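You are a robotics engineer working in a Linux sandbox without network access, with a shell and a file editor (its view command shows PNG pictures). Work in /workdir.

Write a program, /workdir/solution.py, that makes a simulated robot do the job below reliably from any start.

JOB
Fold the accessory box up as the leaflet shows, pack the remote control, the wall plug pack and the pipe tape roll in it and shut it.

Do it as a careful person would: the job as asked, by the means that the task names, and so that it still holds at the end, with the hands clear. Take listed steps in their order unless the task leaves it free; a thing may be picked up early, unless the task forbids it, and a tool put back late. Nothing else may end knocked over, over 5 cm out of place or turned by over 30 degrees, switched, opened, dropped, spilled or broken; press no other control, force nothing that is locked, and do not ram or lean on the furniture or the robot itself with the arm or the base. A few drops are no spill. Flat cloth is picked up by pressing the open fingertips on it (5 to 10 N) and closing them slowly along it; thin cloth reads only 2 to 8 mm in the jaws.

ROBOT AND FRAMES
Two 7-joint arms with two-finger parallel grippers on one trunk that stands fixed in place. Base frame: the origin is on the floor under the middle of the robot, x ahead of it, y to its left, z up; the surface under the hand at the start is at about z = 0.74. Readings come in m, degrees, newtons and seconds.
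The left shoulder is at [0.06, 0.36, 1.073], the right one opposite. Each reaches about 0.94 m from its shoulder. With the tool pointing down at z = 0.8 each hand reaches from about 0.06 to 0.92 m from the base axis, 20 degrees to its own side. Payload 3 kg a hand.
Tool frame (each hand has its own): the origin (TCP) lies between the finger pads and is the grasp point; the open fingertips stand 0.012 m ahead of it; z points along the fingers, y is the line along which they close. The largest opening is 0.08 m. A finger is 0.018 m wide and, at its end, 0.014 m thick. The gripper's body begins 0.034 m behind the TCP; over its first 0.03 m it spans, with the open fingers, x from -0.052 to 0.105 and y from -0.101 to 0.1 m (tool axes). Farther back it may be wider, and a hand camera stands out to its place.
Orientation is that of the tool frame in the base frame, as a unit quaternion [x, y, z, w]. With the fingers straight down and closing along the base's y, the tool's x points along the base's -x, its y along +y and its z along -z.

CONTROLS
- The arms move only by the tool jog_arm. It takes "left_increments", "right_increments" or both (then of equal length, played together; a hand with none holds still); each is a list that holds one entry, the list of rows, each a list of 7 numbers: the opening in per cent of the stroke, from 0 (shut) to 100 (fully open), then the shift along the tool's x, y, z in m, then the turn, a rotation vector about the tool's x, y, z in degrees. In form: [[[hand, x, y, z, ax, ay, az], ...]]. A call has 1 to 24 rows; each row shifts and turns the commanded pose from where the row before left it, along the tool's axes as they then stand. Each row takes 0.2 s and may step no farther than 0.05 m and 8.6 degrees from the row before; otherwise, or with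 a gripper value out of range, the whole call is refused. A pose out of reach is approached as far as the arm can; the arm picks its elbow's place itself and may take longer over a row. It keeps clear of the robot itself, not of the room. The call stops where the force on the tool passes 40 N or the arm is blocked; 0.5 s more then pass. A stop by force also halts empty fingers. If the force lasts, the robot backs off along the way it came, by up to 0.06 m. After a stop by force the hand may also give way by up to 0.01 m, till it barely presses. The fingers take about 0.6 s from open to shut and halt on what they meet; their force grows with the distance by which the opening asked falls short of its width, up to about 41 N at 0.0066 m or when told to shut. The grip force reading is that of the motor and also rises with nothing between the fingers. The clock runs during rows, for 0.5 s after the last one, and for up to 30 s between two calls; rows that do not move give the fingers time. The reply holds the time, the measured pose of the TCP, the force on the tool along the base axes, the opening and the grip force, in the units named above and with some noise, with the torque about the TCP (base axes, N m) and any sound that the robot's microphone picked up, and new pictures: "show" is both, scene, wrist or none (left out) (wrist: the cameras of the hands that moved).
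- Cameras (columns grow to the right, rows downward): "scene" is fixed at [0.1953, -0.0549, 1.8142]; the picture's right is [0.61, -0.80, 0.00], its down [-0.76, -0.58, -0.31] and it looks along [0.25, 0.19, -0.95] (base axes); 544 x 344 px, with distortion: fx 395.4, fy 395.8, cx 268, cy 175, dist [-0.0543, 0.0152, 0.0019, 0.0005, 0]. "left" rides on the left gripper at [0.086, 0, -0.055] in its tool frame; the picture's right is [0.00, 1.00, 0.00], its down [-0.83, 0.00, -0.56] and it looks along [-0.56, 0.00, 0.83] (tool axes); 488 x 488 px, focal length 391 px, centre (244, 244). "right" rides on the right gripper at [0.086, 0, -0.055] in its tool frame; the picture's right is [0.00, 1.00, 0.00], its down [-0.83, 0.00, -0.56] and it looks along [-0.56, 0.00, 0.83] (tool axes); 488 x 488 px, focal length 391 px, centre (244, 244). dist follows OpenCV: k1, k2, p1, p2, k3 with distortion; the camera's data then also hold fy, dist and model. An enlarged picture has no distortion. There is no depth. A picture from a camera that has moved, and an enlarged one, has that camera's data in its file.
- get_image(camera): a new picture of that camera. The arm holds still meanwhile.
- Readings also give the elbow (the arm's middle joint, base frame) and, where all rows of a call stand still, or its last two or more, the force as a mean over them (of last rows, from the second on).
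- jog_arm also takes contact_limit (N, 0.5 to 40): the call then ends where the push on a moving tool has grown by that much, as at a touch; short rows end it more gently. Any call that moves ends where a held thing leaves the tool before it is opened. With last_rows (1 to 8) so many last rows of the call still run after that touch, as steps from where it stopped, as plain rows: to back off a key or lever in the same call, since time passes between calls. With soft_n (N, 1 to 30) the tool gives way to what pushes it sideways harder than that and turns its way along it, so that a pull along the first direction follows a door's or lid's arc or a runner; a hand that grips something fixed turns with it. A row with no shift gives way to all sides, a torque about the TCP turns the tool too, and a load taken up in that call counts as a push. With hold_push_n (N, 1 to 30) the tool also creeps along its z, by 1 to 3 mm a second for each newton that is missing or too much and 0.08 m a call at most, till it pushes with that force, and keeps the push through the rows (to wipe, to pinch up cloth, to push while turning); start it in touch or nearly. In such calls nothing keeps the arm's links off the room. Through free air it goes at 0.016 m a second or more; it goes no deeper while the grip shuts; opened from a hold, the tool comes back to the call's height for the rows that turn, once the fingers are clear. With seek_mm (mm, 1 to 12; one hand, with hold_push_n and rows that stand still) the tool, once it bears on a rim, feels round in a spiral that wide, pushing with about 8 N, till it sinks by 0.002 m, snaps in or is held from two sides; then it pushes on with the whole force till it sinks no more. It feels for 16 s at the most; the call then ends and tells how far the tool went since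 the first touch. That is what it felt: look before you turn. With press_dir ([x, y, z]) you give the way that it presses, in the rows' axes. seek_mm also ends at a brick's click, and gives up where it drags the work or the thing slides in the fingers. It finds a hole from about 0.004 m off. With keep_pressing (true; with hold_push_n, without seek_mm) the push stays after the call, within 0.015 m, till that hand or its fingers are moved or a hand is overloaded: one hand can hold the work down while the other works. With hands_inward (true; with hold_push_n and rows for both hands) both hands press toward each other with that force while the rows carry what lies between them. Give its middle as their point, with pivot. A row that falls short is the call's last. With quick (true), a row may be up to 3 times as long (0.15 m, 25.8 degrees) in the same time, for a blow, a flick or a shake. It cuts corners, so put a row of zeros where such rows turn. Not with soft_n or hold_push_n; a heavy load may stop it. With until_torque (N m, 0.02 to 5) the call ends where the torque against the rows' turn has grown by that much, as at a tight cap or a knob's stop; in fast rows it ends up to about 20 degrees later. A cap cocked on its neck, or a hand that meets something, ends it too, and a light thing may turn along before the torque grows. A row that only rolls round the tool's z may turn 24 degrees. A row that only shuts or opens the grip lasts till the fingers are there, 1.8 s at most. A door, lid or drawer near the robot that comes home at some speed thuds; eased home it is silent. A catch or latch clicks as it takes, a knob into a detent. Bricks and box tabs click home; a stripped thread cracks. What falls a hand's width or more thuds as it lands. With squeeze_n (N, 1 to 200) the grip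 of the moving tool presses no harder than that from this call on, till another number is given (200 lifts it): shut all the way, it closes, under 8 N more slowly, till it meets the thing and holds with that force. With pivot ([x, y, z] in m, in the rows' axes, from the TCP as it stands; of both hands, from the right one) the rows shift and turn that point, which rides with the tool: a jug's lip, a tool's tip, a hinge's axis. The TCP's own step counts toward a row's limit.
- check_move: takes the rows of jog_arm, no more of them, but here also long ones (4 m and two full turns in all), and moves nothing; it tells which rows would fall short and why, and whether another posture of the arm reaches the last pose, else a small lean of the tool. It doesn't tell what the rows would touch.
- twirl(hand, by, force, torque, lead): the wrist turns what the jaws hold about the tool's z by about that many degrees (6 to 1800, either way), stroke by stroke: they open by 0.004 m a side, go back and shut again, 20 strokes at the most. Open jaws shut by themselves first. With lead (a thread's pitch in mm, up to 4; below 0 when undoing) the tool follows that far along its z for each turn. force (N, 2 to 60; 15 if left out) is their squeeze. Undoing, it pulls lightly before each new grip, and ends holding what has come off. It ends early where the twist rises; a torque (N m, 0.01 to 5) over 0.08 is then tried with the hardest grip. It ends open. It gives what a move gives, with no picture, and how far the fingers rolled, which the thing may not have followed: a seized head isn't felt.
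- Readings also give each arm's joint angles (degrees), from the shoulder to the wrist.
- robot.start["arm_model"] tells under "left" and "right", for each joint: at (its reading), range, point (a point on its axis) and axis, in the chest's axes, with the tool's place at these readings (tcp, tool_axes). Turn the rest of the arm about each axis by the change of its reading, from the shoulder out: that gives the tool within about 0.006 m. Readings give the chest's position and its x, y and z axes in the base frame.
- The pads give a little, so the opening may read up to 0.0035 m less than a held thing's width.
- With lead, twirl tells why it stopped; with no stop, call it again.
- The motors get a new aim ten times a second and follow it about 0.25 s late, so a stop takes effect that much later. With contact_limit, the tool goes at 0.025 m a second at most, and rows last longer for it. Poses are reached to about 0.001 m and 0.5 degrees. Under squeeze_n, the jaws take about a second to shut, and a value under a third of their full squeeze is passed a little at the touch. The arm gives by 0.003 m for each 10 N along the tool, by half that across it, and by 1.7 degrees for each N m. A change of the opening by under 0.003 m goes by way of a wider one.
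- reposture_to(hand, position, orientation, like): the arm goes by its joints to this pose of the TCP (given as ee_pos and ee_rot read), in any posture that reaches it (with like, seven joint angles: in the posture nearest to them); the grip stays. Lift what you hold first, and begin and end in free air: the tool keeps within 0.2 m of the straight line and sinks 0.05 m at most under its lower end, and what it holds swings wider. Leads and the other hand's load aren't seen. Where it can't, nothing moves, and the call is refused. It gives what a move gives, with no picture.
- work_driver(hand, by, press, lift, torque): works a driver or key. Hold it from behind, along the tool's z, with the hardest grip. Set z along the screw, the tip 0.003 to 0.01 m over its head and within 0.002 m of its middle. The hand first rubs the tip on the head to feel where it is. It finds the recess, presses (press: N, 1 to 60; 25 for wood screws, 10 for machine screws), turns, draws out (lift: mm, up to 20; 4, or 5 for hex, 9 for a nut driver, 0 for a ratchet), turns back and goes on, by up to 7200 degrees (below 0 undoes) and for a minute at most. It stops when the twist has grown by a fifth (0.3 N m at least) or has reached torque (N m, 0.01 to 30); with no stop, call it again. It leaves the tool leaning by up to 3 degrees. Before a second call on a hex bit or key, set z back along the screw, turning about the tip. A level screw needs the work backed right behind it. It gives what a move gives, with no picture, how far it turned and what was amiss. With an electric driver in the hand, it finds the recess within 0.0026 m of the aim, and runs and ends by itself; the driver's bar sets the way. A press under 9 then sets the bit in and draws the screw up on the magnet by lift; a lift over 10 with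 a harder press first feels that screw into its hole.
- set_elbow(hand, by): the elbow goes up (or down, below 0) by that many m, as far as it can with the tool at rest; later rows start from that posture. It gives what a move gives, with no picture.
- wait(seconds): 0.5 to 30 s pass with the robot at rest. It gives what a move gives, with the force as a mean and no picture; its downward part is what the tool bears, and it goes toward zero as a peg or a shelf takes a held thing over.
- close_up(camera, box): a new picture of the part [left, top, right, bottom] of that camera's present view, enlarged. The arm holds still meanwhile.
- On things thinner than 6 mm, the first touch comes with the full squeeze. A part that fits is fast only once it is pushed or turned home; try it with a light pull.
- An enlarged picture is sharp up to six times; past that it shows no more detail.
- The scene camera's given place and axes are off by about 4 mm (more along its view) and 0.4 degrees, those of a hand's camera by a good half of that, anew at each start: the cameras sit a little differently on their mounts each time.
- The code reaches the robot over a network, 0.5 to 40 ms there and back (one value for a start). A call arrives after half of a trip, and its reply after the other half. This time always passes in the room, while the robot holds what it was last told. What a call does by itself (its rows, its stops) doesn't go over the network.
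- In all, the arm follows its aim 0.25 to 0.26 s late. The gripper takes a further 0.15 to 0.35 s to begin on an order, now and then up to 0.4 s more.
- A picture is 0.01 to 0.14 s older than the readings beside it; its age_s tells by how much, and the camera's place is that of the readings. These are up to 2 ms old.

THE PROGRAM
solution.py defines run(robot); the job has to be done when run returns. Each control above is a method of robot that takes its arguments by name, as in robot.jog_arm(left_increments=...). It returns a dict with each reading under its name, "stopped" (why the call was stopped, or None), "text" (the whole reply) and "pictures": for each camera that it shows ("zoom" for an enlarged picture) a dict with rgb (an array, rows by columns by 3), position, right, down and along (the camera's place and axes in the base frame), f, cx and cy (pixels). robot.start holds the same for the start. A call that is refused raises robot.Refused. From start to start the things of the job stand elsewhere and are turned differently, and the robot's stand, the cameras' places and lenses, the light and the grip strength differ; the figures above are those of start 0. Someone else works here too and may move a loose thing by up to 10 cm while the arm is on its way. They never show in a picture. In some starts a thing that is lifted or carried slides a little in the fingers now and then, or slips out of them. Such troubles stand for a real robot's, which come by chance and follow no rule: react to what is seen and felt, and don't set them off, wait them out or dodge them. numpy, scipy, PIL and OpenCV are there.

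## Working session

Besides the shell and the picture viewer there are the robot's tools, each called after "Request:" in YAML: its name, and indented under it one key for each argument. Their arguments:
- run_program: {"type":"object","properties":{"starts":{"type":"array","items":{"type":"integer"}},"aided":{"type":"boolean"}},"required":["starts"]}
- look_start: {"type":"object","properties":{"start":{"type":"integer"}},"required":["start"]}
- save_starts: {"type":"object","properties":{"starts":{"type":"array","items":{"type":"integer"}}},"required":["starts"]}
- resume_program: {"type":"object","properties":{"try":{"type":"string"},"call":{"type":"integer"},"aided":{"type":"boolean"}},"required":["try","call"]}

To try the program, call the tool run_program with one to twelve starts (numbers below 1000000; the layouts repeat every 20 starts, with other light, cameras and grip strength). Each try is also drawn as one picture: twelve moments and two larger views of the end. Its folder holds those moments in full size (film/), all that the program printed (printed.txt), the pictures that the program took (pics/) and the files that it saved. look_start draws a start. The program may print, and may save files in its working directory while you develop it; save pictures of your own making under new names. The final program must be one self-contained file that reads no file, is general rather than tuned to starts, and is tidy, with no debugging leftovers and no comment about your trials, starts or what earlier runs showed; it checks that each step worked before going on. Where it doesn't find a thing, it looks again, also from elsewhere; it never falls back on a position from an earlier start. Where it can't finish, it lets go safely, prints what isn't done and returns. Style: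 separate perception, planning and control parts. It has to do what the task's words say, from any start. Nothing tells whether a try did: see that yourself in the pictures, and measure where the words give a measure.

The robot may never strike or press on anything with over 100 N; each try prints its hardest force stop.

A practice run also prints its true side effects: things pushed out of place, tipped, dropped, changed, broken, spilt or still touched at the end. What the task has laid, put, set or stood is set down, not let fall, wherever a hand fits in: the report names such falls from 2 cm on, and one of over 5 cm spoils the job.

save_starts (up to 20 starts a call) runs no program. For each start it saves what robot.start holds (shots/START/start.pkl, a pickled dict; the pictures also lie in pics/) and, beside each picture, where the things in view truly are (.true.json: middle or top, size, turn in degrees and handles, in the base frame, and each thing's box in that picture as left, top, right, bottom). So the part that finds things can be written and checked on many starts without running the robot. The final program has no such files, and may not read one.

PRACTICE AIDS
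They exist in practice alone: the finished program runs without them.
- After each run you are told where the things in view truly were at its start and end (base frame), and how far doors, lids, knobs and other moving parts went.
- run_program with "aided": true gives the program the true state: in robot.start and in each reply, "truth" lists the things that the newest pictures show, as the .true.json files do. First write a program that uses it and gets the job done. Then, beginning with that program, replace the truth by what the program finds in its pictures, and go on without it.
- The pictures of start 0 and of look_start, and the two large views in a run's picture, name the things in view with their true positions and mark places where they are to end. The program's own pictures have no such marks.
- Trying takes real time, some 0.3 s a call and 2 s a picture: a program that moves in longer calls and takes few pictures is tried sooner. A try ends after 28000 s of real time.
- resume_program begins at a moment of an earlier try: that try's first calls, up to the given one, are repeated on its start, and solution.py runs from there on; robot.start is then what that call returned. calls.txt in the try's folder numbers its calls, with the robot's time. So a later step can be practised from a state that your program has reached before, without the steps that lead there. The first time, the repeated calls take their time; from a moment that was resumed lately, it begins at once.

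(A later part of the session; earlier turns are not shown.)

```bash
cd /workdir/dev; sed -n 1,340p src/50_fold.py
```

```text
# ======================================================================================================
# The job
# ======================================================================================================

Load = namedtuple('Load', 'name grasp level')       # level is the frame in which the grasp is meant


class Job:
    """The steps of the job, with what is known of the box and the accessories."""

    def __init__(self, robot):
        self.arms = Arms(robot)
        self.eyes = Eyes()
        self.box = TABLE
        self.folds = dict.fromkeys(PANELS, 0.0)
        self.locked = set()                         # the sides whose walls have clicked home
        self.spots = {}                             # of the accessories on the table
        self.far_limit = 0.0                        # up to this x the table is known to be free
        self.place = None                           # where the box is folded
        self.felt_table = False
        self.holder, self.hold_at = None, HOLD_AT   # the hand on the front wall
        self.first_side = None
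        self.load = None

    # -- helpers ---------------------------------------------------------------------------------------

    def go(self, paths, speed=FAST, **options):
        self.arms.move(self.box, paths, speed, **options)

    def jump(self, side, aim, posture):
        self.arms.reposture(self.box, side, aim, posture)

    def freer_side(self, preferred, aims, posture):
        """The preferred hand, unless the aims lie too near its shoulder."""
        return max((preferred, -preferred), key=lambda side: min(8.0, self.arms.slack(self.box, side, aims(side), posture)))

    def require(self, panel, least):
        if self.folds[panel] < least:
            raise Failed(f'the {panel} stands at {self.folds[panel]:.0f} degrees')

    # -- getting over trouble --------------------------------------------------------------------------

    def attempt(self, step, tries=5):
        """Runs a step; where it fails, the hands back out, the box is measured anew and the step is run again."""
        for count in range(1, tries + 1):
            try:
                if count > 1:
                    self.withdraw()
                    self.look_again()
                return step()
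            except Failed:
                if count == tries:
                    raise

    def withdraw(self):
        """Frees each hand but the one that still holds the box, which sets the box down."""
        arms = self.arms
        if self.holder and not self.has_card(self.holder):
            self.holder = None
        if self.load and abs(arms.width(self.load.grasp.side) - self.load.grasp.width) > 8:
            self.load = None
        for side in HAND:
            if self.load and side == self.load.grasp.side:
                arms.back_out(side, self.box.origin[2] + 0.09)
                self.lay_aside()
            elif side != self.holder:
                arms.unload(self.box, side, 1, CREEP)
                if arms.width(side) > arms.command[side].opening + 1:
                    arms.jaws(side, min(FULL_OPENING, arms.width(side) + 20))
                arms.back_out(side, self.box.origin[2] + 0.13)
        if self.holder:
            arms.back_down(self.holder, self.box.pose(self.tipping(0)))

    def let_go(self):
        """Leaves everything standing on the table, with the hands clear of it."""
        for step in (self.withdraw, self.release, self.go_to_lookouts):
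            try:
                step()
            except Failed as trouble:
                print(f'While letting go: {trouble}.')

    # -- looking ---------------------------------------------------------------------------------------

    def go_to_lookout(self, side):
        between = Frame((self.box.origin + TABLE.origin) / 2)
        if np.linalg.norm(self.arms.tip(side, between) - lookout(side).tip) > 40:
            self.arms.reposture(between, side, lookout(side), upright_posture(90))
        if self.arms.width(side) < FULL_OPENING - 5:
            self.arms.jaws(side, FULL_OPENING, rows=1)

    def go_to_lookouts(self):
        for side in HAND:
            if side != self.holder:
                self.go_to_lookout(side)

    def look_over_table(self, v):
        for side in HAND:
            self.arms.reposture(TABLE, side, overview(side, v), upright_posture(0))
        self.arms.move(TABLE, {side: overview(side, v) for side in HAND})
        return self.arms.pictures()

    def survey(self):
        """Finds the blank and the accessories from two places for each hand; gives the pictures."""
        free = ['front wall'] if self.felt_table else []
        for v in OVERVIEWS:
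            replies = [self.look_over_table(v)]
            self.go_to_lookouts()
            replies.append(self.arms.pictures())
            try:
                self.box, self.folds = self.eyes.find_box(replies, self.box, self.folds, free)
                break
            except Failed:
                if v == OVERVIEWS[-1]:
                    raise
        if not self.felt_table:
            self.box = self.eyes.calibrate(replies, self.box, self.folds, 2.0)
        self.far_limit = max(self.far_limit, self.box.to_world(BLANK_CORNERS)[:, 0].max())
        self.place = work_place(self.box, self.far_limit)
        for name in ITEMS:
            self.spots[name] = self.eyes.find_item(replies, name, self.box) or self.seek(name)
        return replies

    def seek(self, name):
        """Looks for an accessory all over the table."""
        for v in OVERVIEWS:
            spot = self.eyes.find_item([self.look_over_table(v)], name, self.box)
            self.go_to_lookouts()
            if spot:
                return spot
        raise Failed(f'the {name} is not seen')

    def look(self, expected=()):
        """Measures where the box is and how the panels stand whose angles are expected; gives how far it was off."""
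        seen, self.folds = self.eyes.find_box([self.arms.pictures()], self.box, {**self.folds, **dict(expected)}, list(expected))
        off = self.box.distance(seen)
        if self.holder:
            aside = self.box.to_local(seen.origin)[1]
            self.box = self.box.shifted(v=aside)
            self.hold_at -= self.holder * aside
        else:
            self.box = seen
        return off

    def look_from_above(self, expected=()):
        self.go_to_lookouts()
        self.look(expected)

    def look_again(self):
        """Measures every large panel that is free to have moved."""
        if self.felt_table:
            names = ['back wall', 'lid', 'tuck'] + ['front wall'] * (not self.holder)
            names += [f'{HAND[side]} {part}' for side in set(HAND) - self.locked for part in ('outer wall', 'inner wall')]
            self.look_from_above({name: self.folds[name] for name in names})

    # -- front wall ------------------------------------------------------------------------------------

    def fold_front_wall(self):
        if self.folds['front wall'] < LEAST_WALL:
            self.raise_front_wall()
        self.hold(self.freer_side(facing_side(self.box), lambda hand: [over_front_wall(hand, -80, HOLD_AT, 110)],
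                                  HOLDING_POSTURE))
        self.first_side = -self.holder

    def raise_front_wall(self):
        surveyed = self.survey()
        for name in ITEMS:
            if in_the_way(name, self.spots[name], self.box, self.place, self.far_limit):
                self.pick_up(name, False)
                self.lay_aside()
        side = self.freer_side(facing_side(self.box), lambda hand: [at_front_edge(hand, 30), before_front_wall(hand, 120)],
                               NEAR_POSTURE)
        self.jump(-side, moved(pinning_base(-side, 200), -8, -side * 180), PINNING_POSTURE)
        self.jump(side, moved(at_front_edge(side, 100), u=48), NEAR_POSTURE)
        self.go({side: moved(at_front_edge(side, 70), u=38), -side: pinning_base(-side, 60)})
        if self.look() > 8:
            raise Failed('the blank was moved')
        if not self.felt_table:
            self.feel_table(side)
            self.eyes.calibrate(surveyed, self.box, self.folds, 0.3)
        if self.folds['front wall'] < 18:
            self.pry_front_wall(side)
        else:
            self.go({side: [at_front_edge(side, 70), at_front_edge(side, 8)], -side: pinning_base(-side, 12)}, STEADY)
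            self.pin(-side, (5, 0, 25))
        self.push_front_wall(side)
        self.look_from_above({'front wall': 66})
        self.require('front wall', LEAST_WALL)

    def feel_table(self, side):
        over = moved(at_front_edge(side, 9), u=53)
        self.go({side: over}, STEADY)
        if not self.arms.touch(self.box, side, moved(over, w=-12), CREEP, 3):
            raise Failed('no card is felt under the hand')
        self.box = self.box.shifted(w=self.arms.tip(side, self.box)[2] - CARD - FINGER_CORNER)
        self.place = Frame((*self.place.origin[:2], self.box.origin[2]))
        self.felt_table = True
        self.go({side: moved(over, w=10)}, STEADY)

    def pin(self, side, force):
        """Sets fingertips that hover 3 mm over the card down on it and loads them."""
        self.arms.shift(self.box, side, (0, 0, -4.5), CREEP)
        self.arms.bear(self.box, side, force)
        if self.arms.force(side, self.box)[2] < 0.7 * force[2]:
            raise Failed(f'the {HAND[side]} hand finds no hold on the card')

    def pry_front_wall(self, side, push=17.0):
        """A finger presses on the wall's cut edge and lifts it by friction, while the other hand pins the base."""
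        arms, first = self.arms, max(0.0, self.folds['front wall'])
        edge, low = front_edge(first)[0], max(1.0, front_edge(first)[2] - 6)
        self.go({side: [at_front_edge(side, 30), at_front_edge(side, low + 4)], -side: pinning_base(-side, 12)}, STEADY)
        arms.settle(self.box, side, (edge - 12.5, side * LIFT_AT, low + 1), 10)
        arms.settle(self.box, side, (edge - 7, side * LIFT_AT, low), CREEP)
        self.pin(-side, (7, 0, 25))
        for _ in range(8):
            felt = -arms.force(side, self.box)[0]
            if felt > push - 1:
                break
            arms.shift(self.box, side, (np.clip((push - felt) * YIELD, 0.3, 2 if felt < 3 else 4), 0, 0),
                       2 if felt < 3 else 5, pause=3)
        self.box = self.box.shifted(u=arms.tip(side, self.box)[0] + HALF_FINGER - edge)
        angles = [first] + [angle for angle in (8, 14, 20, 28, 37, 46, 54) if angle > first + 3]
        for reached, angle in zip(angles, angles[1:]):
            inward = heading(-reached)
            missing = push + arms.force(side, self.box) @ inward
            arms.shift(self.box, side, front_edge(angle) - front_edge(reached) + inward * np.clip(0.4 * missing, -2, 2),
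                       10, pause=3)
            if -arms.force(side, self.box)[0] < 1.5:
                raise Failed('the front wall slipped off the finger')
        arms.unload(self.box, side, 0, 3)
        arms.bear(self.box, -side, (5, 0, 23), within=4, speed=CREEP)
        self.go({side: [at_front_edge(side, 50), at_front_edge(side, 10)]}, 50)

    def push_front_wall(self, side):
        self.go({side: [before_front_wall(side, angle) for angle in steps(20, 120, 5)]}, 35)
        self.arms.rest(3.5)
        self.go({side: [before_front_wall(side, 100), moved(at_front_edge(side, 50), u=26)]}, 50)
        self.arms.unload(self.box, -side, 3)
        self.go({side: moved(at_front_edge(side, 95), u=33), -side: moved(pinning_base(-side, 160), 12, -side * 150)})

    # -- holding the box -------------------------------------------------------------------------------

    def tipping(self, pitch):
        return tipping(self.holder, self.hold_at, pitch)

    def has_card(self, side):
        return 1.2 < self.arms.width(side) < 4.5

    def check_hold(self, side, part):
        if not self.has_card(side):
            raise Failed(f'the {HAND[side]} hand does not have the {part} in its jaws')

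    def hold(self, side):
        """Sees to it that this hand, and no other, holds the front wall."""
        if side == self.holder:
            return
        at = HOLD_INSIDE_WING if self.folds[f'{HAND[side]} wing'] > 45 else HOLD_AT
        if self.holder or self.locked:
            self.grip_upright_wall(side, at)
        else:
            self.grip_leaning_wall(side, at)
        self.check_hold(side, 'front wall')
        self.release()
        self.holder, self.hold_at = side, at
        self.folds['front wall'] = 89.0

    def grip_leaning_wall(self, side, at):
        """The jaws close on the front wall, which still leans out, and set it upright."""
        def astride(share, opening):
            return moved(holding(side, at), u=-45 * cos(angle) * share)._replace(opening=opening)
        angle = self.folds['front wall']
        gap = CARD + 34 * abs(cos(angle))
        self.jump(side, moved(astride(1, None), w=100), HOLDING_POSTURE)
        self.go({side: moved(astride(1, gap + 30), w=60)}, STEADY)
        self.lower_over_wall(side, astride(1, None))
        self.arms.jaws(side, gap + 3, rows=2)
        self.arms.insist(self.box, side, [astride(share, gap * share) for share in (0.75, 0.5, 0.25, 0, 0, 0, 0)])

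    def grip_upright_wall(self, side, at):
        self.jump(side, over_front_wall(side, -95, 170, 150), HOLDING_POSTURE)
        self.go({side: [over_front_wall(side, -95, at, 110, 36), over_front_wall(side, -HALF_DEPTH, at, 85)]})
        self.lower_over_wall(side, holding(side, at))
        self.arms.jaws(side, 0, rows=6)

    def lower_over_wall(self, side, aim):
        """Lowers open jaws astride the front wall; a box that nobody holds is first checked to be in its place."""
        if not self.holder and self.look() > 10:
            raise Failed('the box was moved')
        self.go({side: aim}, STEADY)

    def release(self):
        side, self.holder = self.holder, None
        if side:
            self.arms.jaws(side, 36)
            self.go({side: [over_front_wall(side, -HALF_DEPTH, self.hold_at, 73), over_front_wall(side, -100, self.hold_at, 85),
                            over_front_wall(side, -100, 170, 130)]})

    def drag(self, goal):
        """Slides the box over the table by its front wall."""
        self.box = goal
        self.go({self.holder: self.tipping(0)}, STEADY, turn_rate=20)

    # -- back wall -------------------------------------------------------------------------------------

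    def fold_back_wall(self):
        self.hold(-self.first_side)
        if self.folds['back wall'] < LEAST_WALL:
            self.swing_base_over()
        self.drag(self.place)
        self.look_from_above({'back wall': 68, 'lid': 6})
        self.require('back wall', LEAST_WALL)

    def swing_base_over(self):
        """The other hand pins the back wall while the base is swung up and over about its crease."""
        arms, side, at = self.arms, self.holder, self.hold_at
        first = self.folds['back wall'] * (self.folds['back wall'] > 8)
        self.drag(swinging_place(self.place, self.far_limit))
        self.go({side: [swung(side, at, angle) for angle in steps(0, first, 5)]}, 60)
        self.jump(-side, pinning_back(-side, 150, 160, 200), upright_posture(180))
        self.go({-side: pinning_back(-side, 114, 80, 60)})
        self.go({-side: pinning_back(-side, 114, 80, 11.5)}, STEADY)
        self.pin(-side, (0, 0, 16))
        self.go({side: [swung(side, at, angle, np.interp(angle, (70, 100), (0, 5))) for angle in steps(first, 100, 5)]}, 60)
        arms.unload(self.box, -side, 3)
        self.go({-side: [pinning_back(-side, *tip) for tip in ((150, 80, 40), (185, 200, 130), (170, 330, 210))]})
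        self.go({side: [swung(side, at, angle, np.interp(angle, (112, 128), (5, 1))) for angle in steps(100, 128, 4)]}, 50)
        reached = 128
        while reached < 152 and np.linalg.norm(arms.force(side, self.box)) < 22:
            self.go({side: [swung(side, at, reached + 4), swung(side, at, reached + 8)]}, 30)
            reached += 8
        arms.rest(6)
        self.go({side: [swung(side, at, angle, 0, np.interp(angle, (100, 135), (25, 0))) for angle in steps(reached, 0, 6)]}, STEADY)
        self.check_hold(side, 'front wall')

    # -- ears ------------------------------------------------------------------------------------------

    def fold_ears(self, side):
        front, back = f'{HAND[side]} front ear', f'{HAND[side]} back ear'
        self.hold(-side)
        if self.folds[front] < LEAST_EAR:
            self.fold_front_ear(side)
```

```bash
cd /workdir/dev; sed -n 341,660p src/50_fold.py
```

```text
        if self.folds[back] < LEAST_EAR:
            self.fold_back_ear(side)
        self.look_from_above({'back wall': self.folds['back wall'], 'lid': self.folds['lid'], front: 93, back: 91})
        self.require(front, LEAST_EAR)
        self.require(back, LEAST_EAR)

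    def fold_front_ear(self, side, final=163.0):
        self.jump(side, moved(at_front_ear(side, -12), w=114), NEAR_POSTURE)
        self.go({side: [moved(at_front_ear(side, -12), w=74), at_front_ear(side, -12)]})
        self.go({side: [at_front_ear(side, angle) for angle in steps(-12, final, 10)]}, 50)
        self.arms.rest(3.5)
        self.go({side: [at_front_ear(side, angle) for angle in steps(final, 70, 20)] + [moved(at_front_ear(side, 70), w=64)]}, STEADY)

    def fold_back_ear(self, side, final=160.0, pitch=8.0):
        slope = self.folds['back wall'] - pitch
        self.jump(side, moved(at_back_ear(side, -20, slope), v=side * 90, w=45), SIDEWAYS_POSTURE)
        self.go({side: at_back_ear(side, -20, slope), -side: self.tipping(pitch)})
        self.go({side: [at_back_ear(side, angle, slope) for angle in steps(-20, final, 8)]}, 50)
        self.arms.rest(3.5)
        self.go({side: [at_back_ear(side, 110, slope), peg(side, (12, side * 128, 50), attitude(side, away=-5)),
                        peg(side, (0, side * 180, 120), attitude(side))]}, STEADY)
        self.go({-side: self.tipping(0)}, STEADY)

    # -- side walls ------------------------------------------------------------------------------------

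    def fold_side_wall(self, side):
        self.hold(-side)
        if side not in self.locked:
            self.raise_side_flap(side)
            self.roll_inner_wall(side)
            self.press_tabs_home(side)
            self.locked.add(side)
            self.folds.update({f'{HAND[side]} {part}': angle for part, angle in LOCKED_SIDE.items()})
            self.arms.jaws(side, 26)
            self.go({side: [astride_side_wall(side, 90), moved(astride_side_wall(side, 140), v=side * 70)]})
            self.go({-side: self.tipping(0)}, 20)
        outer = f'{HAND[side]} outer wall'
        self.look_from_above({'back wall': 85, 'lid': self.folds['lid'], outer: 90})
        self.require(outer, 80)
        self.require('back wall', 76)

    def raise_side_flap(self, side):
        """The box is tipped so that a finger gets under the flap, and is set down on that finger."""
        def lift(last):
            self.go({side: [under_side_flap(side, angle) for angle in steps(17.5, last, 4)]}, 60)
        beside = beside_box(side, -47, 256, 30)
        self.jump(side, beside_box(side, -47, 270, 130), RAISING_POSTURE)
        self.go({side: beside, -side: [self.tipping(pitch) for pitch in steps(0, 40, 8)]}, 2 * STEADY)
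        self.go({side: under_side_flap(side, 17.5)}, STEADY)
        self.go({-side: [self.tipping(pitch) for pitch in steps(40, 0, 8)]}, 60)
        self.arms.bear(self.box, -side, (0, 0, 11), within=4)
        if self.folds['back wall'] < 78:
            lift(60)
            way = [beside_box(side, -47, 265, 70), beside_box(side, 0, 255, 150)]
            self.go({side: [under_side_flap(side, 45), under_side_flap(side, 30), *way,
                            behind_wing(side, 60, 190), behind_wing(side, 60)]})
            self.go({side: [behind_wing(side, slope) for slope in steps(60, 99, 8)]}, STEADY)
            self.arms.rest(3)
            self.go({side: [behind_wing(side, 70), behind_wing(side, 70, 190)]}, STEADY)
            self.go({side: [*way[::-1], beside, under_side_flap(side, 17.5)]})
        lift(85)

    def roll_inner_wall(self, side):
        """One finger stays behind the outer wall while the other leads the inner wall over and down."""
        arms, box = self.arms, self.box
        self.go({side: [straddling(side, 137, 104, opening, 15) for opening in (14, 28, 42, 56)]})
        self.go({side: [straddling(side, v, w, 56, 15) for v, w in ((120, 105), (100, 104), (82, 96), (68, 83))]}, 60)
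        self.go({side: [straddling(side, v, w, 56, 15) for v, w in ((60, 68), (56, 56))]}, 40)
        arms.bear(box, -side, (0, 0, 3))
        arms.insist(box, side, [straddling(side, *way) for way in ((59, 45, 50, 12), (66, 35, 42, 8), (76, 28, 31, 4))], 20)
        arms.insist(box, side, [straddling(side, 84, 27, 22, 0)] * 2, 20)

    def press_tabs_home(self, side):
        """The jaws bring the tabs over their slots, then the palm presses the wall's top down till they click."""
        arms, box = self.arms, self.box
        arms.clicked = False
        for opening in (8.3, 9.0, 8.3, 9.5, 8.0, 9.0):
            try:
                self.squeeze_side_wall(side)
                arms.jaws(side, opening)
                arms.shift(box, side, (0, 0, -8), 6, pause=3)
                for push in (20, 27, 32):
                    if not arms.clicked:
                        arms.bear(box, side, (0, 0, push), within=4, speed=5, until_click=True)
                    if not arms.clicked:
                        arms.insist(box, side, [moved(arms.aim(side, box), u) for u in (-2.5, 2.5, 0, 0, 0)], 6)
                    if arms.tip(side, box)[2] < 22 and push > 20:
                        break
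            except Stopped:
                arms.insist(box, -side, self.tipping(0), 10)
            arms.unload(box, side, 1, 20)
            if arms.clicked:
                return
        raise Failed(f'the tabs of the {HAND[side]} wall did not click')

    def squeeze_side_wall(self, side):
        """Shuts the jaws on the doubled wall; rising eases its tabs over the floor."""
        arms = self.arms
        arms.insist(self.box, side, [astride_side_wall(side, 26, opening) for opening in (12, 3, 0, 0, 0)], 20)
        for w in (28, 30, 31):
            if arms.width(side) > 10:
                arms.insist(self.box, side, [astride_side_wall(side, w, 0)] * 5, 10)
        if not 7 < arms.width(side) < 12:
            raise Failed(f'the {HAND[side]} inner wall is not between the jaws')

    # -- wings and lid ---------------------------------------------------------------------------------

    def fold_wing(self, side):
        def sweep(angles, speed):
            self.go({side: [at_wing(side, angle) for angle in angles],
                     -side: [self.tipping(wing_pitch(angle)) for angle in angles]}, speed)
        wing = f'{HAND[side]} wing'
        self.hold(-side)
        self.jump(side, moved(at_wing(side, -20), v=side * 90), SIDEWAYS_POSTURE)
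        self.go({side: at_wing(side, -20)})
        sweep(steps(-20, 180, 8), 50)
        self.arms.rest(2)
        sweep(steps(180, 75, 15), STEADY)
        self.go({side: peg(side, (0, side * 190, 160), attitude(side)), -side: self.tipping(0)})
        self.look_from_above({'lid': 0, wing: 96})
        self.require(wing, LEAST_WING)

    def open_lid(self):
        if self.folds['lid'] > -30 or self.folds['tuck'] < 42:
            self.bend_lid_back(self.first_side)
        if self.holder:
            self.drag(self.place)
            self.release()
        self.look_from_above({'lid': -47, 'tuck': 56})
        self.require('tuck', 42)

    def bend_lid_back(self, side, last=-8.0):
        """Bends the lid back by its tuck flap, which folds the flap too."""
        def tuck(lid):
            return np.interp(lid, (last, first), (last + 100, first + self.folds['tuck']))
        first = LID_UP - 7 + min(0.0, self.folds['lid'] + 7)
        self.hold(-side)
        self.drag(self.place.shifted(u=-np.clip(300 - 1000 * (self.far_limit - self.place.origin[0]), 0, 50)))
        above = on_tuck(side, first, tuck(first), 85)._replace(opening=FULL_OPENING)
        self.jump(side, moved(above, v=side * 100), HOLDING_POSTURE)
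        self.go({side: [above, on_tuck(side, first, tuck(first))]})
        self.arms.jaws(side, 0, rows=6)
        self.check_hold(side, 'tuck flap')
        self.go({side: [on_tuck(side, lid, tuck(lid)) for lid in steps(first, last, 6)]}, 60)
        self.arms.rest(3.5)
        self.go({side: [on_tuck(side, lid, tuck(last)) for lid in steps(last, LID_WIDE, 8)]}, STEADY)
        self.arms.jaws(side, 40)
        above = on_tuck(side, LID_WIDE, tuck(last), 85)
        self.go({side: [above, moved(above, v=side * 150)]})
        self.folds.update({'lid': -47, 'tuck': 56})

    # -- accessories -----------------------------------------------------------------------------------

    def best_grasp(self, name, spot, for_packing):
        """The grasp to use, and by how much it is crowded."""
        return min(((grasp, crowding(grasp, spot, self.arms.shoulder(grasp.side), self.far_limit))
                    for grasp in grasps(name, spot, for_packing)), key=lambda choice: choice[1])

    def pick_up(self, name, for_packing):
        """Lifts an accessory clear of the table, looking at it once more from just above."""
        arms = self.arms
        for _ in range(6):
            planned = self.spots[name]
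            grasp, _ = self.best_grasp(name, planned, for_packing)
            side, level = grasp.side, Frame(planned.origin)
            self.go_to_lookout(-side)
            arms.reposture(level, side, over_item(grasp, 130), upright_posture(grasp.spin))
            arms.move(level, {side: over_item(grasp, 70, FULL_OPENING)})
            spot = self.eyes.find_item([arms.pictures()], name, planned, 130)
            if spot and spot.distance(planned) < 15 and abs(wrap(spot.yaw - planned.yaw, 180)) < 10:
                level = Frame(spot.origin, wrap(spot.yaw - planned.yaw, 180))
                if self.close_on(Load(name, grasp, level)):
                    return
            arms.jaws(side, FULL_OPENING)
            arms.move(level, {side: over_item(grasp, 130)})
            self.spots[name] = spot or self.seek(name)
        raise Failed(f'the {name} could not be picked up')

    def close_on(self, load):
        """Grips and lifts an accessory, and tells whether it came along."""
        arms, (name, grasp, level) = self.arms, load
        arms.move(level, {grasp.side: over_item(grasp, 38)})
        if arms.touch(level, grasp.side, over_item(grasp, grip_height(name)), SLOW, 6):
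            return False
        arms.jaws(grasp.side, 0, rows=6)
        for lift, speed in ((14, 40), (30, STEADY)):
            if abs(arms.width(grasp.side) - grasp.width) > 4:
                return False
            try:
                arms.move(level, {grasp.side: over_item(grasp, grip_height(name) + lift)}, speed)
            except Slipped:
                return False
        self.load = load
        return True

    def lay_aside(self):
        """Lays the carried accessory down far out on its side of the table."""
        arms, (name, grasp, level) = self.arms, self.load
        side, low = grasp.side, grip_height(name)
        spot = parking_spot(self.spots[name], [self.spots[other] for other in self.spots if other != name], self.place,
                            lambda free: self.best_grasp(name, free, True)[1])
        level = Frame(spot.origin, level.yaw)
        arms.move(level, {side: over_item(grasp, arms.tip(side, level)[2])}, 1.5 * STEADY)
        arms.move(level, {side: over_item(grasp, low + 12)}, STEADY)
        arms.touch(level, side, over_item(grasp, low - 1), 6, 3)
        self.load, self.spots[name] = None, spot
        arms.jaws(side, FULL_OPENING)
        arms.move(level, {side: over_item(grasp, 130)})

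    def pack(self, name):
        if not self.is_packed(name):
            self.put_in_box(name)
            self.look_from_above()
            if not self.is_packed(name):
                raise Failed(f'the {name} is not seen in the box')
        self.spots.pop(name, None)
        if name == REMOTE:
            self.shake_down(LEFT)

    def is_packed(self, name):
        """Whether the pictures that were just taken show an accessory inside the box."""
        spot = self.eyes.find_item([self.arms.reply], name, self.box.shifted(w=CARD), 90)
        return bool(spot) and bool(np.all(abs(self.box.to_local(spot.origin)[:2]) < (HALF_DEPTH - 12, HALF_WIDTH - 20)))

    def put_in_box(self, name):
        arms = self.arms
        if self.best_grasp(name, self.spots[name], True)[1] > 0:
            self.pick_up(name, False)
            self.lay_aside()
        self.pick_up(name, True)
        grasp = self.load.grasp
        way_over, way_in, way_down, way_out = packing_ways(grasp.side, name)
        self.go({grasp.side: way_over}, 0.7 * FAST)
        if self.look() > 10:
            self.go({grasp.side: way_over[-1]}, STEADY)
        self.go({grasp.side: way_in}, 50)
        arms.touch(self.box, grasp.side, way_down, 15, 5)
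        self.load = None
        arms.jaws(grasp.side, grasp.width + 5)
        self.go({grasp.side: way_out}, 1.5 * STEADY)

    def shake_down(self, side, pitch=40.0):
        """Tips the box so that the remote control slides to the back wall."""
        self.hold(side)
        self.go({side: [self.tipping(angle) for angle in (*steps(0, pitch, 8), *steps(pitch, 0, 8))]}, 60)
        self.release()
        self.look_from_above()

    # -- shutting --------------------------------------------------------------------------------------

    def bring_lid_forward(self, side, last=142.0):
        """Pushes the wide open lid over by its tuck flap, so that it comes to rest leaning forward."""
        self.hold(-side)
        start = hooking(side, vec(192, 0, 157), 60)
        self.jump(side, moved(start, v=side * 100, w=60), HOLDING_POSTURE)
        self.go({side: [moved(start, w=60), start]})
        self.go({side: [behind_tuck(side, slope) for slope in steps(33, 80, 5)]}, 50)
        self.release()
        self.go_to_lookout(-side)
        self.go({side: [behind_tuck(side, slope) for slope in steps(80, last, 5)]}, 50)
        self.arms.rest(3)
        self.go({side: [behind_tuck(side, slope, 70) for slope in steps(last, 100, 6)]
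                 + [moved(behind_tuck(side, 100, 70), w=60)]}, STEADY)
        self.look_from_above({'lid': 18, 'tuck': 56})
        self.require('lid', 5)

    def shut_lid(self, side):
        """One hand draws the lid down and backs the box, the other steers the tuck flap behind the front wall."""
        arms, other = self.arms, -side
        waiting = before_tuck(other, 32, 50)._replace(tip=vec(-85, other * 180, 120))
        self.jump(other, waiting, NEAR_POSTURE)
        self.jump(side, moved(claw(side, 85, 30), w=90), HOLDING_POSTURE)
        self.go({side: claw(side, 85), other: waiting})
        self.go({side: [claw(side, gape) for gape in steps(85, 34, 5)]}, 50)
        self.go({other: [before_tuck(other, 32, 50, 30), before_tuck(other, 32, 50, 8)]}, STEADY)
        self.go({other: [before_tuck(other, 32, bend) for bend in steps(50, 114, 5)]}, 30)
        for gape, bend in ((28, 112), (25, 110), (22, 106)):
            self.go({side: claw(side, gape + 2), other: before_tuck(other, gape, bend)}, 15)
        if sum(arms.force(hand, self.box)[2] for hand in HAND) > 12:
            raise Failed('the tuck flap landed on the front wall')
        arms.shift(self.box, other, (-25, 0, 10), 40)
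        self.go({other: waiting})
        self.go({side: [claw(side, gape, np.interp(gape, (0, 24), (22, 40))) for gape in steps(24, -3, 3)]}, 20)
        arms.rest(4)
        self.go({side: moved(claw(side, 0, 22), w=60)}, STEADY)
        self.look_from_above({'lid': 94, 'tuck': 85})
        self.require('lid', 84)
        self.require('tuck', 75)


def run(robot):
    job = Job(robot)
    tasks = [('folding the front wall', job.fold_front_wall),
             ('folding the back wall', job.fold_back_wall),
             ('folding in the first two ears', lambda: job.fold_ears(-job.first_side)),
             ('folding in the other two ears', lambda: job.fold_ears(job.first_side)),
             ('locking the first side wall', lambda: job.fold_side_wall(job.first_side)),
             ('locking the other side wall', lambda: job.fold_side_wall(-job.first_side)),
             ('folding the first lid wing', lambda: job.fold_wing(-job.first_side)),
             ('folding the other lid wing', lambda: job.fold_wing(job.first_side)),
             ('folding the tuck flap', job.open_lid),
             *((f'packing the {name}', lambda name=name: job.pack(name)) for name in ITEMS),
             ('bringing the lid forward', lambda: job.bring_lid_forward(RIGHT)),
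             ('shutting the lid', lambda: job.shut_lid(RIGHT))]
    for index, (title, task) in enumerate(tasks):
        try:
            job.attempt(task)
        except Failed as trouble:
            job.let_go()
            print(f'Gave up {title}: {trouble}. Not done: {", ".join(title for title, _ in tasks[index:])}.')
            return
    print('The box is folded, packed and shut.')
```

```bash
cd /workdir/dev; cat src/25_eyes.py
```

```text
# ======================================================================================================
# Perception
# ======================================================================================================

CARD_TINT = 0.22            # card is redder than the table by more than this, as a log of red over blue
MOUNT_ERROR = np.array([2.5, 2.5, 3.5, 0.25, 0.25, 0.25])       # of a hand's camera: mm, then degrees
LEAST_LIKENESS = 0.61
OPPONENT_COLOURS = np.array([(0.33, 1.4, 0.4), (0.33, -1.4, 0.4), (0.33, 0, -0.8)], np.float32)

# Points along the panels' outlines, in the flat blank: the panel's index, the place, the way along the outline.
Rim = namedtuple('Rim', 'panel point along')


def blank_rim(spacing=7.0):
    samples = []
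    for index, panel in enumerate(PANELS.values()):
        for start, end in zip(panel.outline, np.roll(panel.outline, -1, axis=0)):
            length = np.linalg.norm(end - start)
            count = max(1, round(length / spacing))
            samples += [(index, start + (end - start) * (k + 0.5) / count, (end - start) / length) for k in range(count)]
    return Rim(*map(np.array, zip(*samples)))


RIM = blank_rim()


def hand_spheres(reply, name):
    """Centres and radii (m) of spheres that enclose a hand and its forearm."""
    tcp, axes = np.array(reply[name + '_ee_pos']), Rotation.from_quat(reply[name + '_ee_rot']).as_matrix()
    half = 500 * reply[name + '_gripper_width']
    spheres = [(0, sign * (half + y), z, radius) for sign in (-1, 1)
               for y, z, radius in ((7, 4, 16), (9, -10, 17), (14, -26, 19))]
    spheres += [(0, y, z, 30) for y in range(-80, 81, 20) for z in (-55, -80)]
    spheres += [(-35, 0, -62, 30), (50, 0, -65, 25), (86, 0, -55, 24), (0, 0, -125, 58), (0, 0, -170, 68)]
    spheres = np.array(spheres, float) / 1000
    forearm = np.linspace(tcp - 0.22 * axes[:, 2], reply[name + '_elbow'], 8)
    return np.vstack([tcp + spheres[:, :3] @ axes.T, forearm]), np.r_[spheres[:, 3], np.full(len(forearm), 0.085)]


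def pick(image, pixels):
    """The values of an image at pixels between its own; pixels is an array of rows of (column, row)."""
    pixels = np.clip(pixels, -1000, 2000).astype(np.float32)
    return cv2.remap(image, pixels.reshape(len(pixels), -1, 2), None, cv2.INTER_LINEAR).reshape(pixels.shape[:-1])


class View:
    """A picture of a hand's camera."""

    def __init__(self, reply, side, correction, neutral):
        picture = reply['pictures'][HAND[side]]
        self.side, self.rgb = side, picture['rgb']
        self.focal, self.centre = picture['f'], vec(picture['cx'], picture['cy'])
        self.given = np.array(picture['position']), np.array([picture['right'], picture['down'], picture['along']])
        self.correct(correction)
        light = np.log(cv2.GaussianBlur(self.rgb.astype(np.float32), (0, 0), 0.7) + 8)
        self.shade = light.mean(axis=2)
        self.tint = light[..., 0] - light[..., 2]
        self.clear = self._clear_of_hands(reply)
        self.neutral = float(np.percentile(self.tint[self.clear > 0], 30)) if neutral is None else neutral
        self.card = np.clip((self.tint - self.neutral) / CARD_TINT * 2 - 2, -1, 1) * self.clear

    def correct(self, correction):
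        """Takes the camera to sit off its given place and axes by that much."""
        position, axes = self.given
        self.position = position + correction[:3] @ axes / 1000
        self.axes = cv2.Rodrigues(np.radians(correction[3:]))[0] @ axes

    def project(self, points):
        local = (points - self.position) @ self.axes.T
        return self.centre + self.focal * local[..., :2] / np.maximum(local[..., 2:], 0.02)

    def aimed_at(self, height):
        """The point at that height which lies in the middle of the picture."""
        return self.position + self.axes[2] * (height - self.position[2]) / min(self.axes[2, 2], -0.3)

    def _clear_of_hands(self, reply):
        clear = np.zeros(self.tint.shape, np.float32)
        clear[3:-3, 3:-3] = 1
        for name in HAND.values():
            for centre, radius in zip(*hand_spheres(reply, name)):
                depth = (centre - self.position) @ self.axes[2]
                if depth > 2.5 * radius:
                    column, row = self.project(centre)
                    cv2.circle(clear, (round(column), round(row)), round(1.15 * self.focal * radius / depth), 0, -1)
        return clear


class Shape:
    """The card as it would stand at a frame and with given fold angles."""

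    def __init__(self, frame, folds):
        self.frame = frame
        self.places = list(panel_places(folds).values())[1:]

    def rim(self, chosen=slice(None), face=0.0):
        """Points of the rim, on the card's one or other face, in the base frame."""
        rotations, offsets = (np.array(part)[RIM.panel[chosen]] for part in zip(*self.places))
        points = RIM.point[chosen] + np.multiply.outer(face, (0, 0, MID_CARD))
        return self.frame.to_world(np.einsum('nij,nj->ni', rotations, points) + offsets)

    def across_rim(self, view):
        """Where the rim lies in a view, and the directions across it."""
        rotations = np.array([rotation for rotation, _ in self.places])[RIM.panel]
        points = self.rim()
        pixels = view.project(points)
        along = view.project(points + np.einsum('nij,nj->ni', rotations, RIM.along) @ self.frame.axes.T / 1000) - pixels
        return pixels, along[:, ::-1] * (1, -1) / np.maximum(np.linalg.norm(along, axis=1, keepdims=True), 0.25)

    def mask(self, view, shrink=1, faces=(0,)):
        """The pixels of a view that the card covers."""
        mask = np.zeros(view.card[::shrink, ::shrink].shape, np.uint8)
        for panel, (rotation, offset) in zip(PANELS.values(), self.places):
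            for face in faces:
                corners = self.frame.to_world((panel.outline + (0, 0, face * MID_CARD)) @ rotation.T + offset)
                cv2.fillPoly(mask, [np.round(view.project(corners) * 8 / shrink).astype(np.int32)], 1, shift=3)
        return mask

    def outline(self, view):
        """The rim's points that stand out against the background: their indices, faces and outward directions."""
        mask = self.mask(view, faces=(-1, 0, 1)).astype(np.float32)
        pixels, across = self.across_rim(view)
        outward = across * np.sign(pick(mask, pixels - 4 * across) - pick(mask, pixels + 4 * across))[:, None]
        face = np.sign(np.sum((view.project(self.rim(face=np.ones(len(pixels)))) - pixels) * outward, axis=1))
        pixels = view.project(self.rim(face=face))
        seen = ((pick(mask, pixels + 1.7 * outward) < 0.3) & (pick(mask, pixels + 4 * outward) < 0.1)
                & (pick(mask, pixels - 3 * outward) > 0.9) & (pick(view.clear, pixels) > 0.9))
        return np.flatnonzero(seen), face[seen], outward[seen]

    def in_sight(self, view, points):
        """Which of the points no panel hides from the view."""
        eye, points = self.frame.to_local(view.position), self.frame.to_local(points)
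        free = np.ones(len(points), bool)
        for panel, (rotation, offset) in zip(PANELS.values(), self.places):
            start, ends = (eye - offset) @ rotation - (0, 0, MID_CARD), (points - offset) @ rotation - (0, 0, MID_CARD)
            behind = (start[2] * ends[:, 2] < 0) & (abs(ends[:, 2]) > 2)
            hits = (start + (ends - start) * start[2] / np.where(behind, start[2] - ends[:, 2], 1)[:, None])[:, :2]
            free &= ~(behind & np.all((hits > panel.outline.min(0)[:2]) & (hits < panel.outline.max(0)[:2]), axis=1))
        return free


def overlap(views, shape):
    """How many more pixels of card than of background a shape covers."""
    return sum(4 * float(np.sum(view.card[::2, ::2] * shape.mask(view, 2))) for view in views)


def edge_strength(views, shape, name):
    """How well the pictures show an edge, with card on both sides of it, along the free rim of a panel."""
    panel, strengths = PANELS[name], []
    free = ((RIM.panel == list(PANELS).index(name))
            & (np.linalg.norm(np.cross(RIM.point - panel.hinge, panel.axis), axis=1) > 12))
    for view in views:
        pixels, across = (part[free] for part in shape.across_rim(view))
        profiles = pixels[:, None] + np.arange(-3, 4)[:, None] * across[:, None]
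        strength = np.ptp(pick(view.shade, profiles), axis=1) * np.all(pick(view.card, profiles[:, ::6]) > 0, axis=1)
        strengths += list(strength[shape.in_sight(view, shape.rim(free)) & (pick(view.clear, pixels) > 0.9)])
    return np.sum(np.tanh(np.array(strengths) / 0.3)) / (len(strengths) + 4)


def card_edges(view, shape, reach):
    """Finds the card's edge within reach of a shape's outline; gives the outline, where it is, and the share found."""
    chosen, face, outward = shape.outline(view)
    if not len(chosen):
        return (chosen, face, outward, np.zeros(0)), np.zeros(0, bool)
    pixels = view.project(shape.rim(chosen, face))
    offsets = np.arange(-reach - 2, reach + 2.1, 0.5)
    profiles = pixels[:, None] + offsets[:, None] * outward[:, None]
    tint = np.minimum(pick(view.tint, profiles) - view.neutral, 3 * CARD_TINT)
    drop = (tint[:, :-6] - tint[:, 6:]) * pick(view.clear, profiles[:, 6:])
    best = np.argmax(drop * np.exp(-0.3 * (offsets[3:-3] / reach) ** 2), axis=1)
    peak = np.maximum(drop - 0.6 * drop.max(axis=1, keepdims=True), 0) * (abs(offsets[3:-3] - offsets[3 + best, None]) < 2.1)
    found = (drop[np.arange(len(best)), best] > 0.6 * CARD_TINT) & (peak.sum(axis=1) > 0)
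    offset = (peak @ offsets[3:-3])[found] / peak.sum(axis=1)[found]
    return (chosen[found], face[found], outward[found], np.sum(pixels * outward, axis=1)[found] + offset), found


def item_template(name, scale):
    """An accessory's top as it looks from above, with a margin of table; scale is in mm a pixel."""
    def patch(colour, u, v, width, length):
        image[(abs(across - u) < width / 2) & (abs(up - v) < length / 2)] = colour
    item, fine = ITEMS[name], 4
    columns, rows = (round((size + 8) / scale) for size in item[:2])
    across, up = np.meshgrid(*((np.arange(count * fine) + 0.5 - count * fine / 2) * scale / fine for count in (columns, rows)))
    image = np.full((*across.shape, 3), 150, np.float32)
    if name == REMOTE:
        patch((225, 225, 222), 0, 0.5, 42.5, item.length)
        patch((160, 178, 155), 0, 39, 34, 42.5)
        patch((115, 128, 112), 0, 39, 21, 13.5)
        for v in (5.3, -12.5, -30.5, -48.7):
            for u in (-9.5, 9.5):
                patch((205, 103, 54) if u < 0 < v else (158, 161, 170), u, v, 13, 8.2)
    elif name == PLUGS:
        image[:] = (105, 110, 125)
        patch((215, 215, 215), 0, 0, item.width, item.length)
        for place in ((0, 12.5, 60, 6.5), (0, 0, 60, 6.5), (-13, -12.7, 8, 11), (0, -12.7, 8, 4), (13, -12.7, 8, 11)):
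            patch((125, 135, 160), *place)
    else:
        for radius, colour in ((item.width / 2, (205, 195, 165)), (14, (125, 90, 50)), (12.5, (65, 50, 35))):
            image[np.hypot(across, up) < radius] = colour
    return cv2.resize(image, (columns, rows), interpolation=cv2.INTER_AREA)


def match_item(view, name, frame, reach, scale):
    """The best match of an accessory that lies turned like the frame and within reach of it: likeness and frame."""
    def detail(image):
        image = image @ OPPONENT_COLOURS
        return image - cv2.GaussianBlur(image, (0, 0), 8 / scale, borderType=cv2.BORDER_REPLICATE)
    blur = max(1.5, 0.6 * scale)
    template = detail(cv2.GaussianBlur(item_template(name, scale), (0, 0), blur / scale))
    half = round(reach / scale)
    u, v = np.meshgrid(*((np.arange(count + 2 * half) + 0.5 - count / 2 - half) * scale for count in template.shape[1::-1]))
    pixels = view.project(frame.to_world(np.dstack([u, v, np.full(u.shape, ITEMS[name].height)])))
    pixels = np.clip(pixels, -1000, 2000).astype(np.float32)
    smooth = cv2.GaussianBlur(view.rgb, (0, 0), blur * view.focal / 1000 / np.linalg.norm(view.position - frame.origin))
    top = cv2.remap(smooth, pixels, None, cv2.INTER_LINEAR, borderMode=cv2.BORDER_REPLICATE)
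    likeness = cv2.matchTemplate(detail(top.astype(np.float32)), template, cv2.TM_CCOEFF_NORMED)
    clear = cv2.matchTemplate(cv2.remap(view.clear, pixels, None, cv2.INTER_NEAREST), np.ones(template.shape[:2], np.float32),
                              cv2.TM_CCORR) / template[..., 0].size
    likeness[clear < 0.8] = 0
    _, best, _, (column, row) = cv2.minMaxLoc(likeness)
    return best, frame.shifted((column - half) * scale, (row - half) * scale)


class Eyes:
    """Finds the box and the accessories in the pictures of the two hand cameras."""

    def __init__(self):
        self.corrections = {side: np.zeros(6) for side in HAND}
        self.neutrals = dict.fromkeys(HAND)

    def views(self, replies):
        views = [View(reply, side, self.corrections[side], self.neutrals[side]) for reply in replies for side in HAND]
        self.neutrals = {view.side: view.neutral for view in views[:2]}
        return views

    def find_box(self, replies, near, folds, free=()):
        """Where the box stands and how the free panels are folded; it is sought near the frame, then everywhere."""
        views = self.views(replies)
        for search in (False, True):
            box, angles = self._cover(views, self._search(views, near, folds) if search else near, folds, free)
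            box, angles, fit = self._align(views, box, angles, free)
            if fit > 0.6:
                break
        else:
            raise Failed('the box is not seen')
        for name in free:
            if 'ear' in name or 'wing' in name:
                strength, angle = max((edge_strength(views, Shape(box, {**angles, name: angle}), name), angle)
                                      for angle in np.arange(30.0, 124, 2))
                self.strength = strength
                angles[name] = angle if strength > 0.33 else min(angles[name], 45.0)
        return box, angles

    def calibrate(self, replies, box, folds, leeway):
        """Corrects the cameras' mounts so that all pictures agree on the box; its height may change by about leeway mm."""
        return self._align(self.views(replies), box, folds, (), leeway)[0]

    def find_item(self, replies, name, near, reach=None):
        """The frame of an accessory that lies within reach (mm) of the given one, else anywhere in view; or None."""
        def likeness(match):
            return match[0] - 0.3 * np.linalg.norm(match[2].position - match[1].origin)
        matches = []
        for view in self.views(replies):
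            middle = near.origin if reach else view.aimed_at(near.origin[2])
            matches += [(*match_item(view, name, Frame(middle, 90 + yaw), reach or 340, 2.5), view)
                        for yaw in ([0] if name == TAPE else range(0, 360, 8))]
        best, spot, view = max(matches, key=likeness)
        for step, scale in ((3, 1.0), (1, 0.5)):
            turns = [0] if name == TAPE else step * np.arange(-2, 3)
            best, spot = max((match_item(view, name, spot.shifted(yaw=yaw), 6 * scale, scale) for yaw in turns),
                             key=lambda match: match[0])
        self.likeness = best
        return spot if best > LEAST_LIKENESS else None

    @staticmethod
    def _search(views, near, folds):
        """The frame, out of a coarse grid over the table, at which the panels fall on most card."""
        points = np.array([(corner + 2 * panel.outline.mean(0)) / 3 @ rotation.T + offset for panel, (rotation, offset)
                           in zip(PANELS.values(), Shape(ROOM, folds).places) for corner in panel.outline])
        origins = np.array([(x, y, near.origin[2]) for x in np.arange(0.25, 0.68, 0.012) for y in np.arange(-0.26, 0.26, 0.012)])
        yaws = np.arange(-60, 61, 5)
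        scores = [sum(pick(view.card, view.project(origins[:, None] + Frame((0, 0, 0), yaw).to_world(points))).sum(axis=1)
                      for view in views) for yaw in yaws]
        best_yaw, best_origin = np.unravel_index(np.argmax(scores), np.shape(scores))
        return Frame(origins[best_origin], yaws[best_yaw])

    @staticmethod
    def _cover(views, box, folds, free):
        """Shifts and folds the shape, one freedom at a time, till it covers the most card."""
        def shape(values):
            return box.shifted(*values[:2], 0, values[2]), {**folds, **{name: folds[name] + by for name, by in zip(free, values[3:])}}

        def gain(values):
            return overlap(views, Shape(*shape(values))) - 3 * np.abs(values).sum()
        values = np.zeros(3 + len(free))
        for shift, swing, count in ((8, 8, 8), (8, 6, 3), (4, 4, 2), (4, 2, 2), (2, 2, 1), (2, 1, 1)):
            for index, step in enumerate(np.diag([shift, shift, shift / 3] + [swing] * len(free))):
                most = count if index > 2 else 2
                values = max((values + times * step for times in range(-most, most + 1)), key=gain)
        return shape(values)

    def _align(self, views, box, folds, free, leeway=None):
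        """Fits the shape's outline to the card's edges, with leeway also its height and the cameras' mounts.

        Gives the frame, the fold angles and the share of the outline that lies on an edge.
        """
        def shape(values):
            if leeway:
                for view in views:
                    view.correct(values[-12:-6] if view.side == LEFT else values[-6:])
            return (box.shifted(*values[:2], values[-13] if leeway else 0, values[2]),
                    {**folds, **{name: folds[name] + by for name, by in zip(free, values[3:])}})

        def gaps(values):
            card = Shape(*shape(values))
            return np.concatenate([np.sum(view.project(card.rim(chosen, face)) * outward, axis=1) - edge
                                   for view, (chosen, face, outward, edge) in zip(views, edges)])
        spread = np.r_[10, 10, 3, np.full(len(free), 5), [leeway, *MOUNT_ERROR, *MOUNT_ERROR] if leeway else []]
        values = np.r_[np.zeros(3 + len(free)), [0, *self.corrections[LEFT], *self.corrections[RIGHT]] if leeway else []]
        for reach in (12, 8, 5, 3, 3):
            edges, found = zip(*(card_edges(view, Shape(*shape(values)), reach) for view in views))
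            weights = 0.5 / np.sqrt(1 + (3 * gaps(values) / reach) ** 2)
            values = least_squares(lambda trial: np.r_[weights * gaps(trial), trial / spread], values,
                                   x_scale=spread, max_nfev=4).x
        if leeway:
            self.corrections = {LEFT: values[-12:-6], RIGHT: values[-6:]}
        self.fit = np.sum(abs(gaps(values)) < 2.5) / max(30, sum(map(len, found)))
        return (*shape(values), self.fit)
```

```bash
cd /workdir; ls pics | head -80; ls runs; ls runs/002*/pics | head -30; cat dev/t.py; cat dev/lg.sh
```

```text
m.png
m1.png
m2.png
rect.png
rect_clean.png
002_start1
003_start1
004_start1
005_start1
006_start1
007_start1
008_start1
009_start1
010_start1
011_start1
012_start1
013_start1
014_start1
015_start1
016_start1
017_start1
018_start1
019_start1
020_start1
021_start1
022_start1
023_start1
024_start1
025_start1
026_start1
027_start1
028_start1
029_start1
030_start1
031_start1
032_start1
033_start1
034_start1
035_start1
036_start1
037_start1
038_start1
039_start1
040_start24
040_start31
040_start36
040_start39
041_start0
041_start10
041_start16
041_start2
041_start3
041_start4
041_start5
041_start7
000_left.json
000_left.png
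000_right.json
000_right.png
000_scene.json
000_scene.png
003_scene.json
003_scene.png
004_zoom.json
004_zoom.png
005_zoom.json
005_zoom.png
006_zoom.json
006_zoom.png
007_zoom.json
007_zoom.png
008_zoom.json
008_zoom.png
009_zoom.json
009_zoom.png
010_zoom.json
010_zoom.png
011_zoom.json
011_zoom.png
012_zoom.json
012_zoom.png
import sys,time,traceback,os; sys.path.insert(0,'/workdir/dev')
from fake import *
def load(extra=''):
    g={'__name__':'sol'}; exec(compile(''.join(open('/workdir/dev/src/'+f).read() for f in ('10_geometry.py','20_truth.py','30_plan.py','40_control.py','50_fold.py','90_dev.py'))+extra,'sol','exec'),g); return g
def go(r,fn):
    t=time.time()
    try: fn(r)
    except Exception as e: print('EXC',repr(e),[x.name for x in traceback.extract_tb(e.__traceback__)][-4:],traceback.extract_tb(e.__traceback__)[-1].lineno)
    pickle.dump((r.track,{h:np.radians(r.S[h+'_joint angles']) for h in H}),open('/tmp/track.pkl','wb'))
    r.report(); print('real',round(time.time()-t))
if __name__=='__main__':
    g=load(); r=Fake(int(sys.argv[1])); go(r,g['run']); r.film(n=16)
#!/bin/bash
# lg.sh run_start first last [width]
awk -v a=$2 -v b=$3 '($1+0>=a && $1+0<=b) || ($1=="!!!" && $3+0>=a && $3+0<=b)' /workdir/runs/$1/log.txt | sed 's/ q[-0-9,]*//g; s/<[a-z_]*:[0-9]*//; s/STOPPED stopped in row/STOP/; s/the force on the tool //' | cut -c1-${4:-170}
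```

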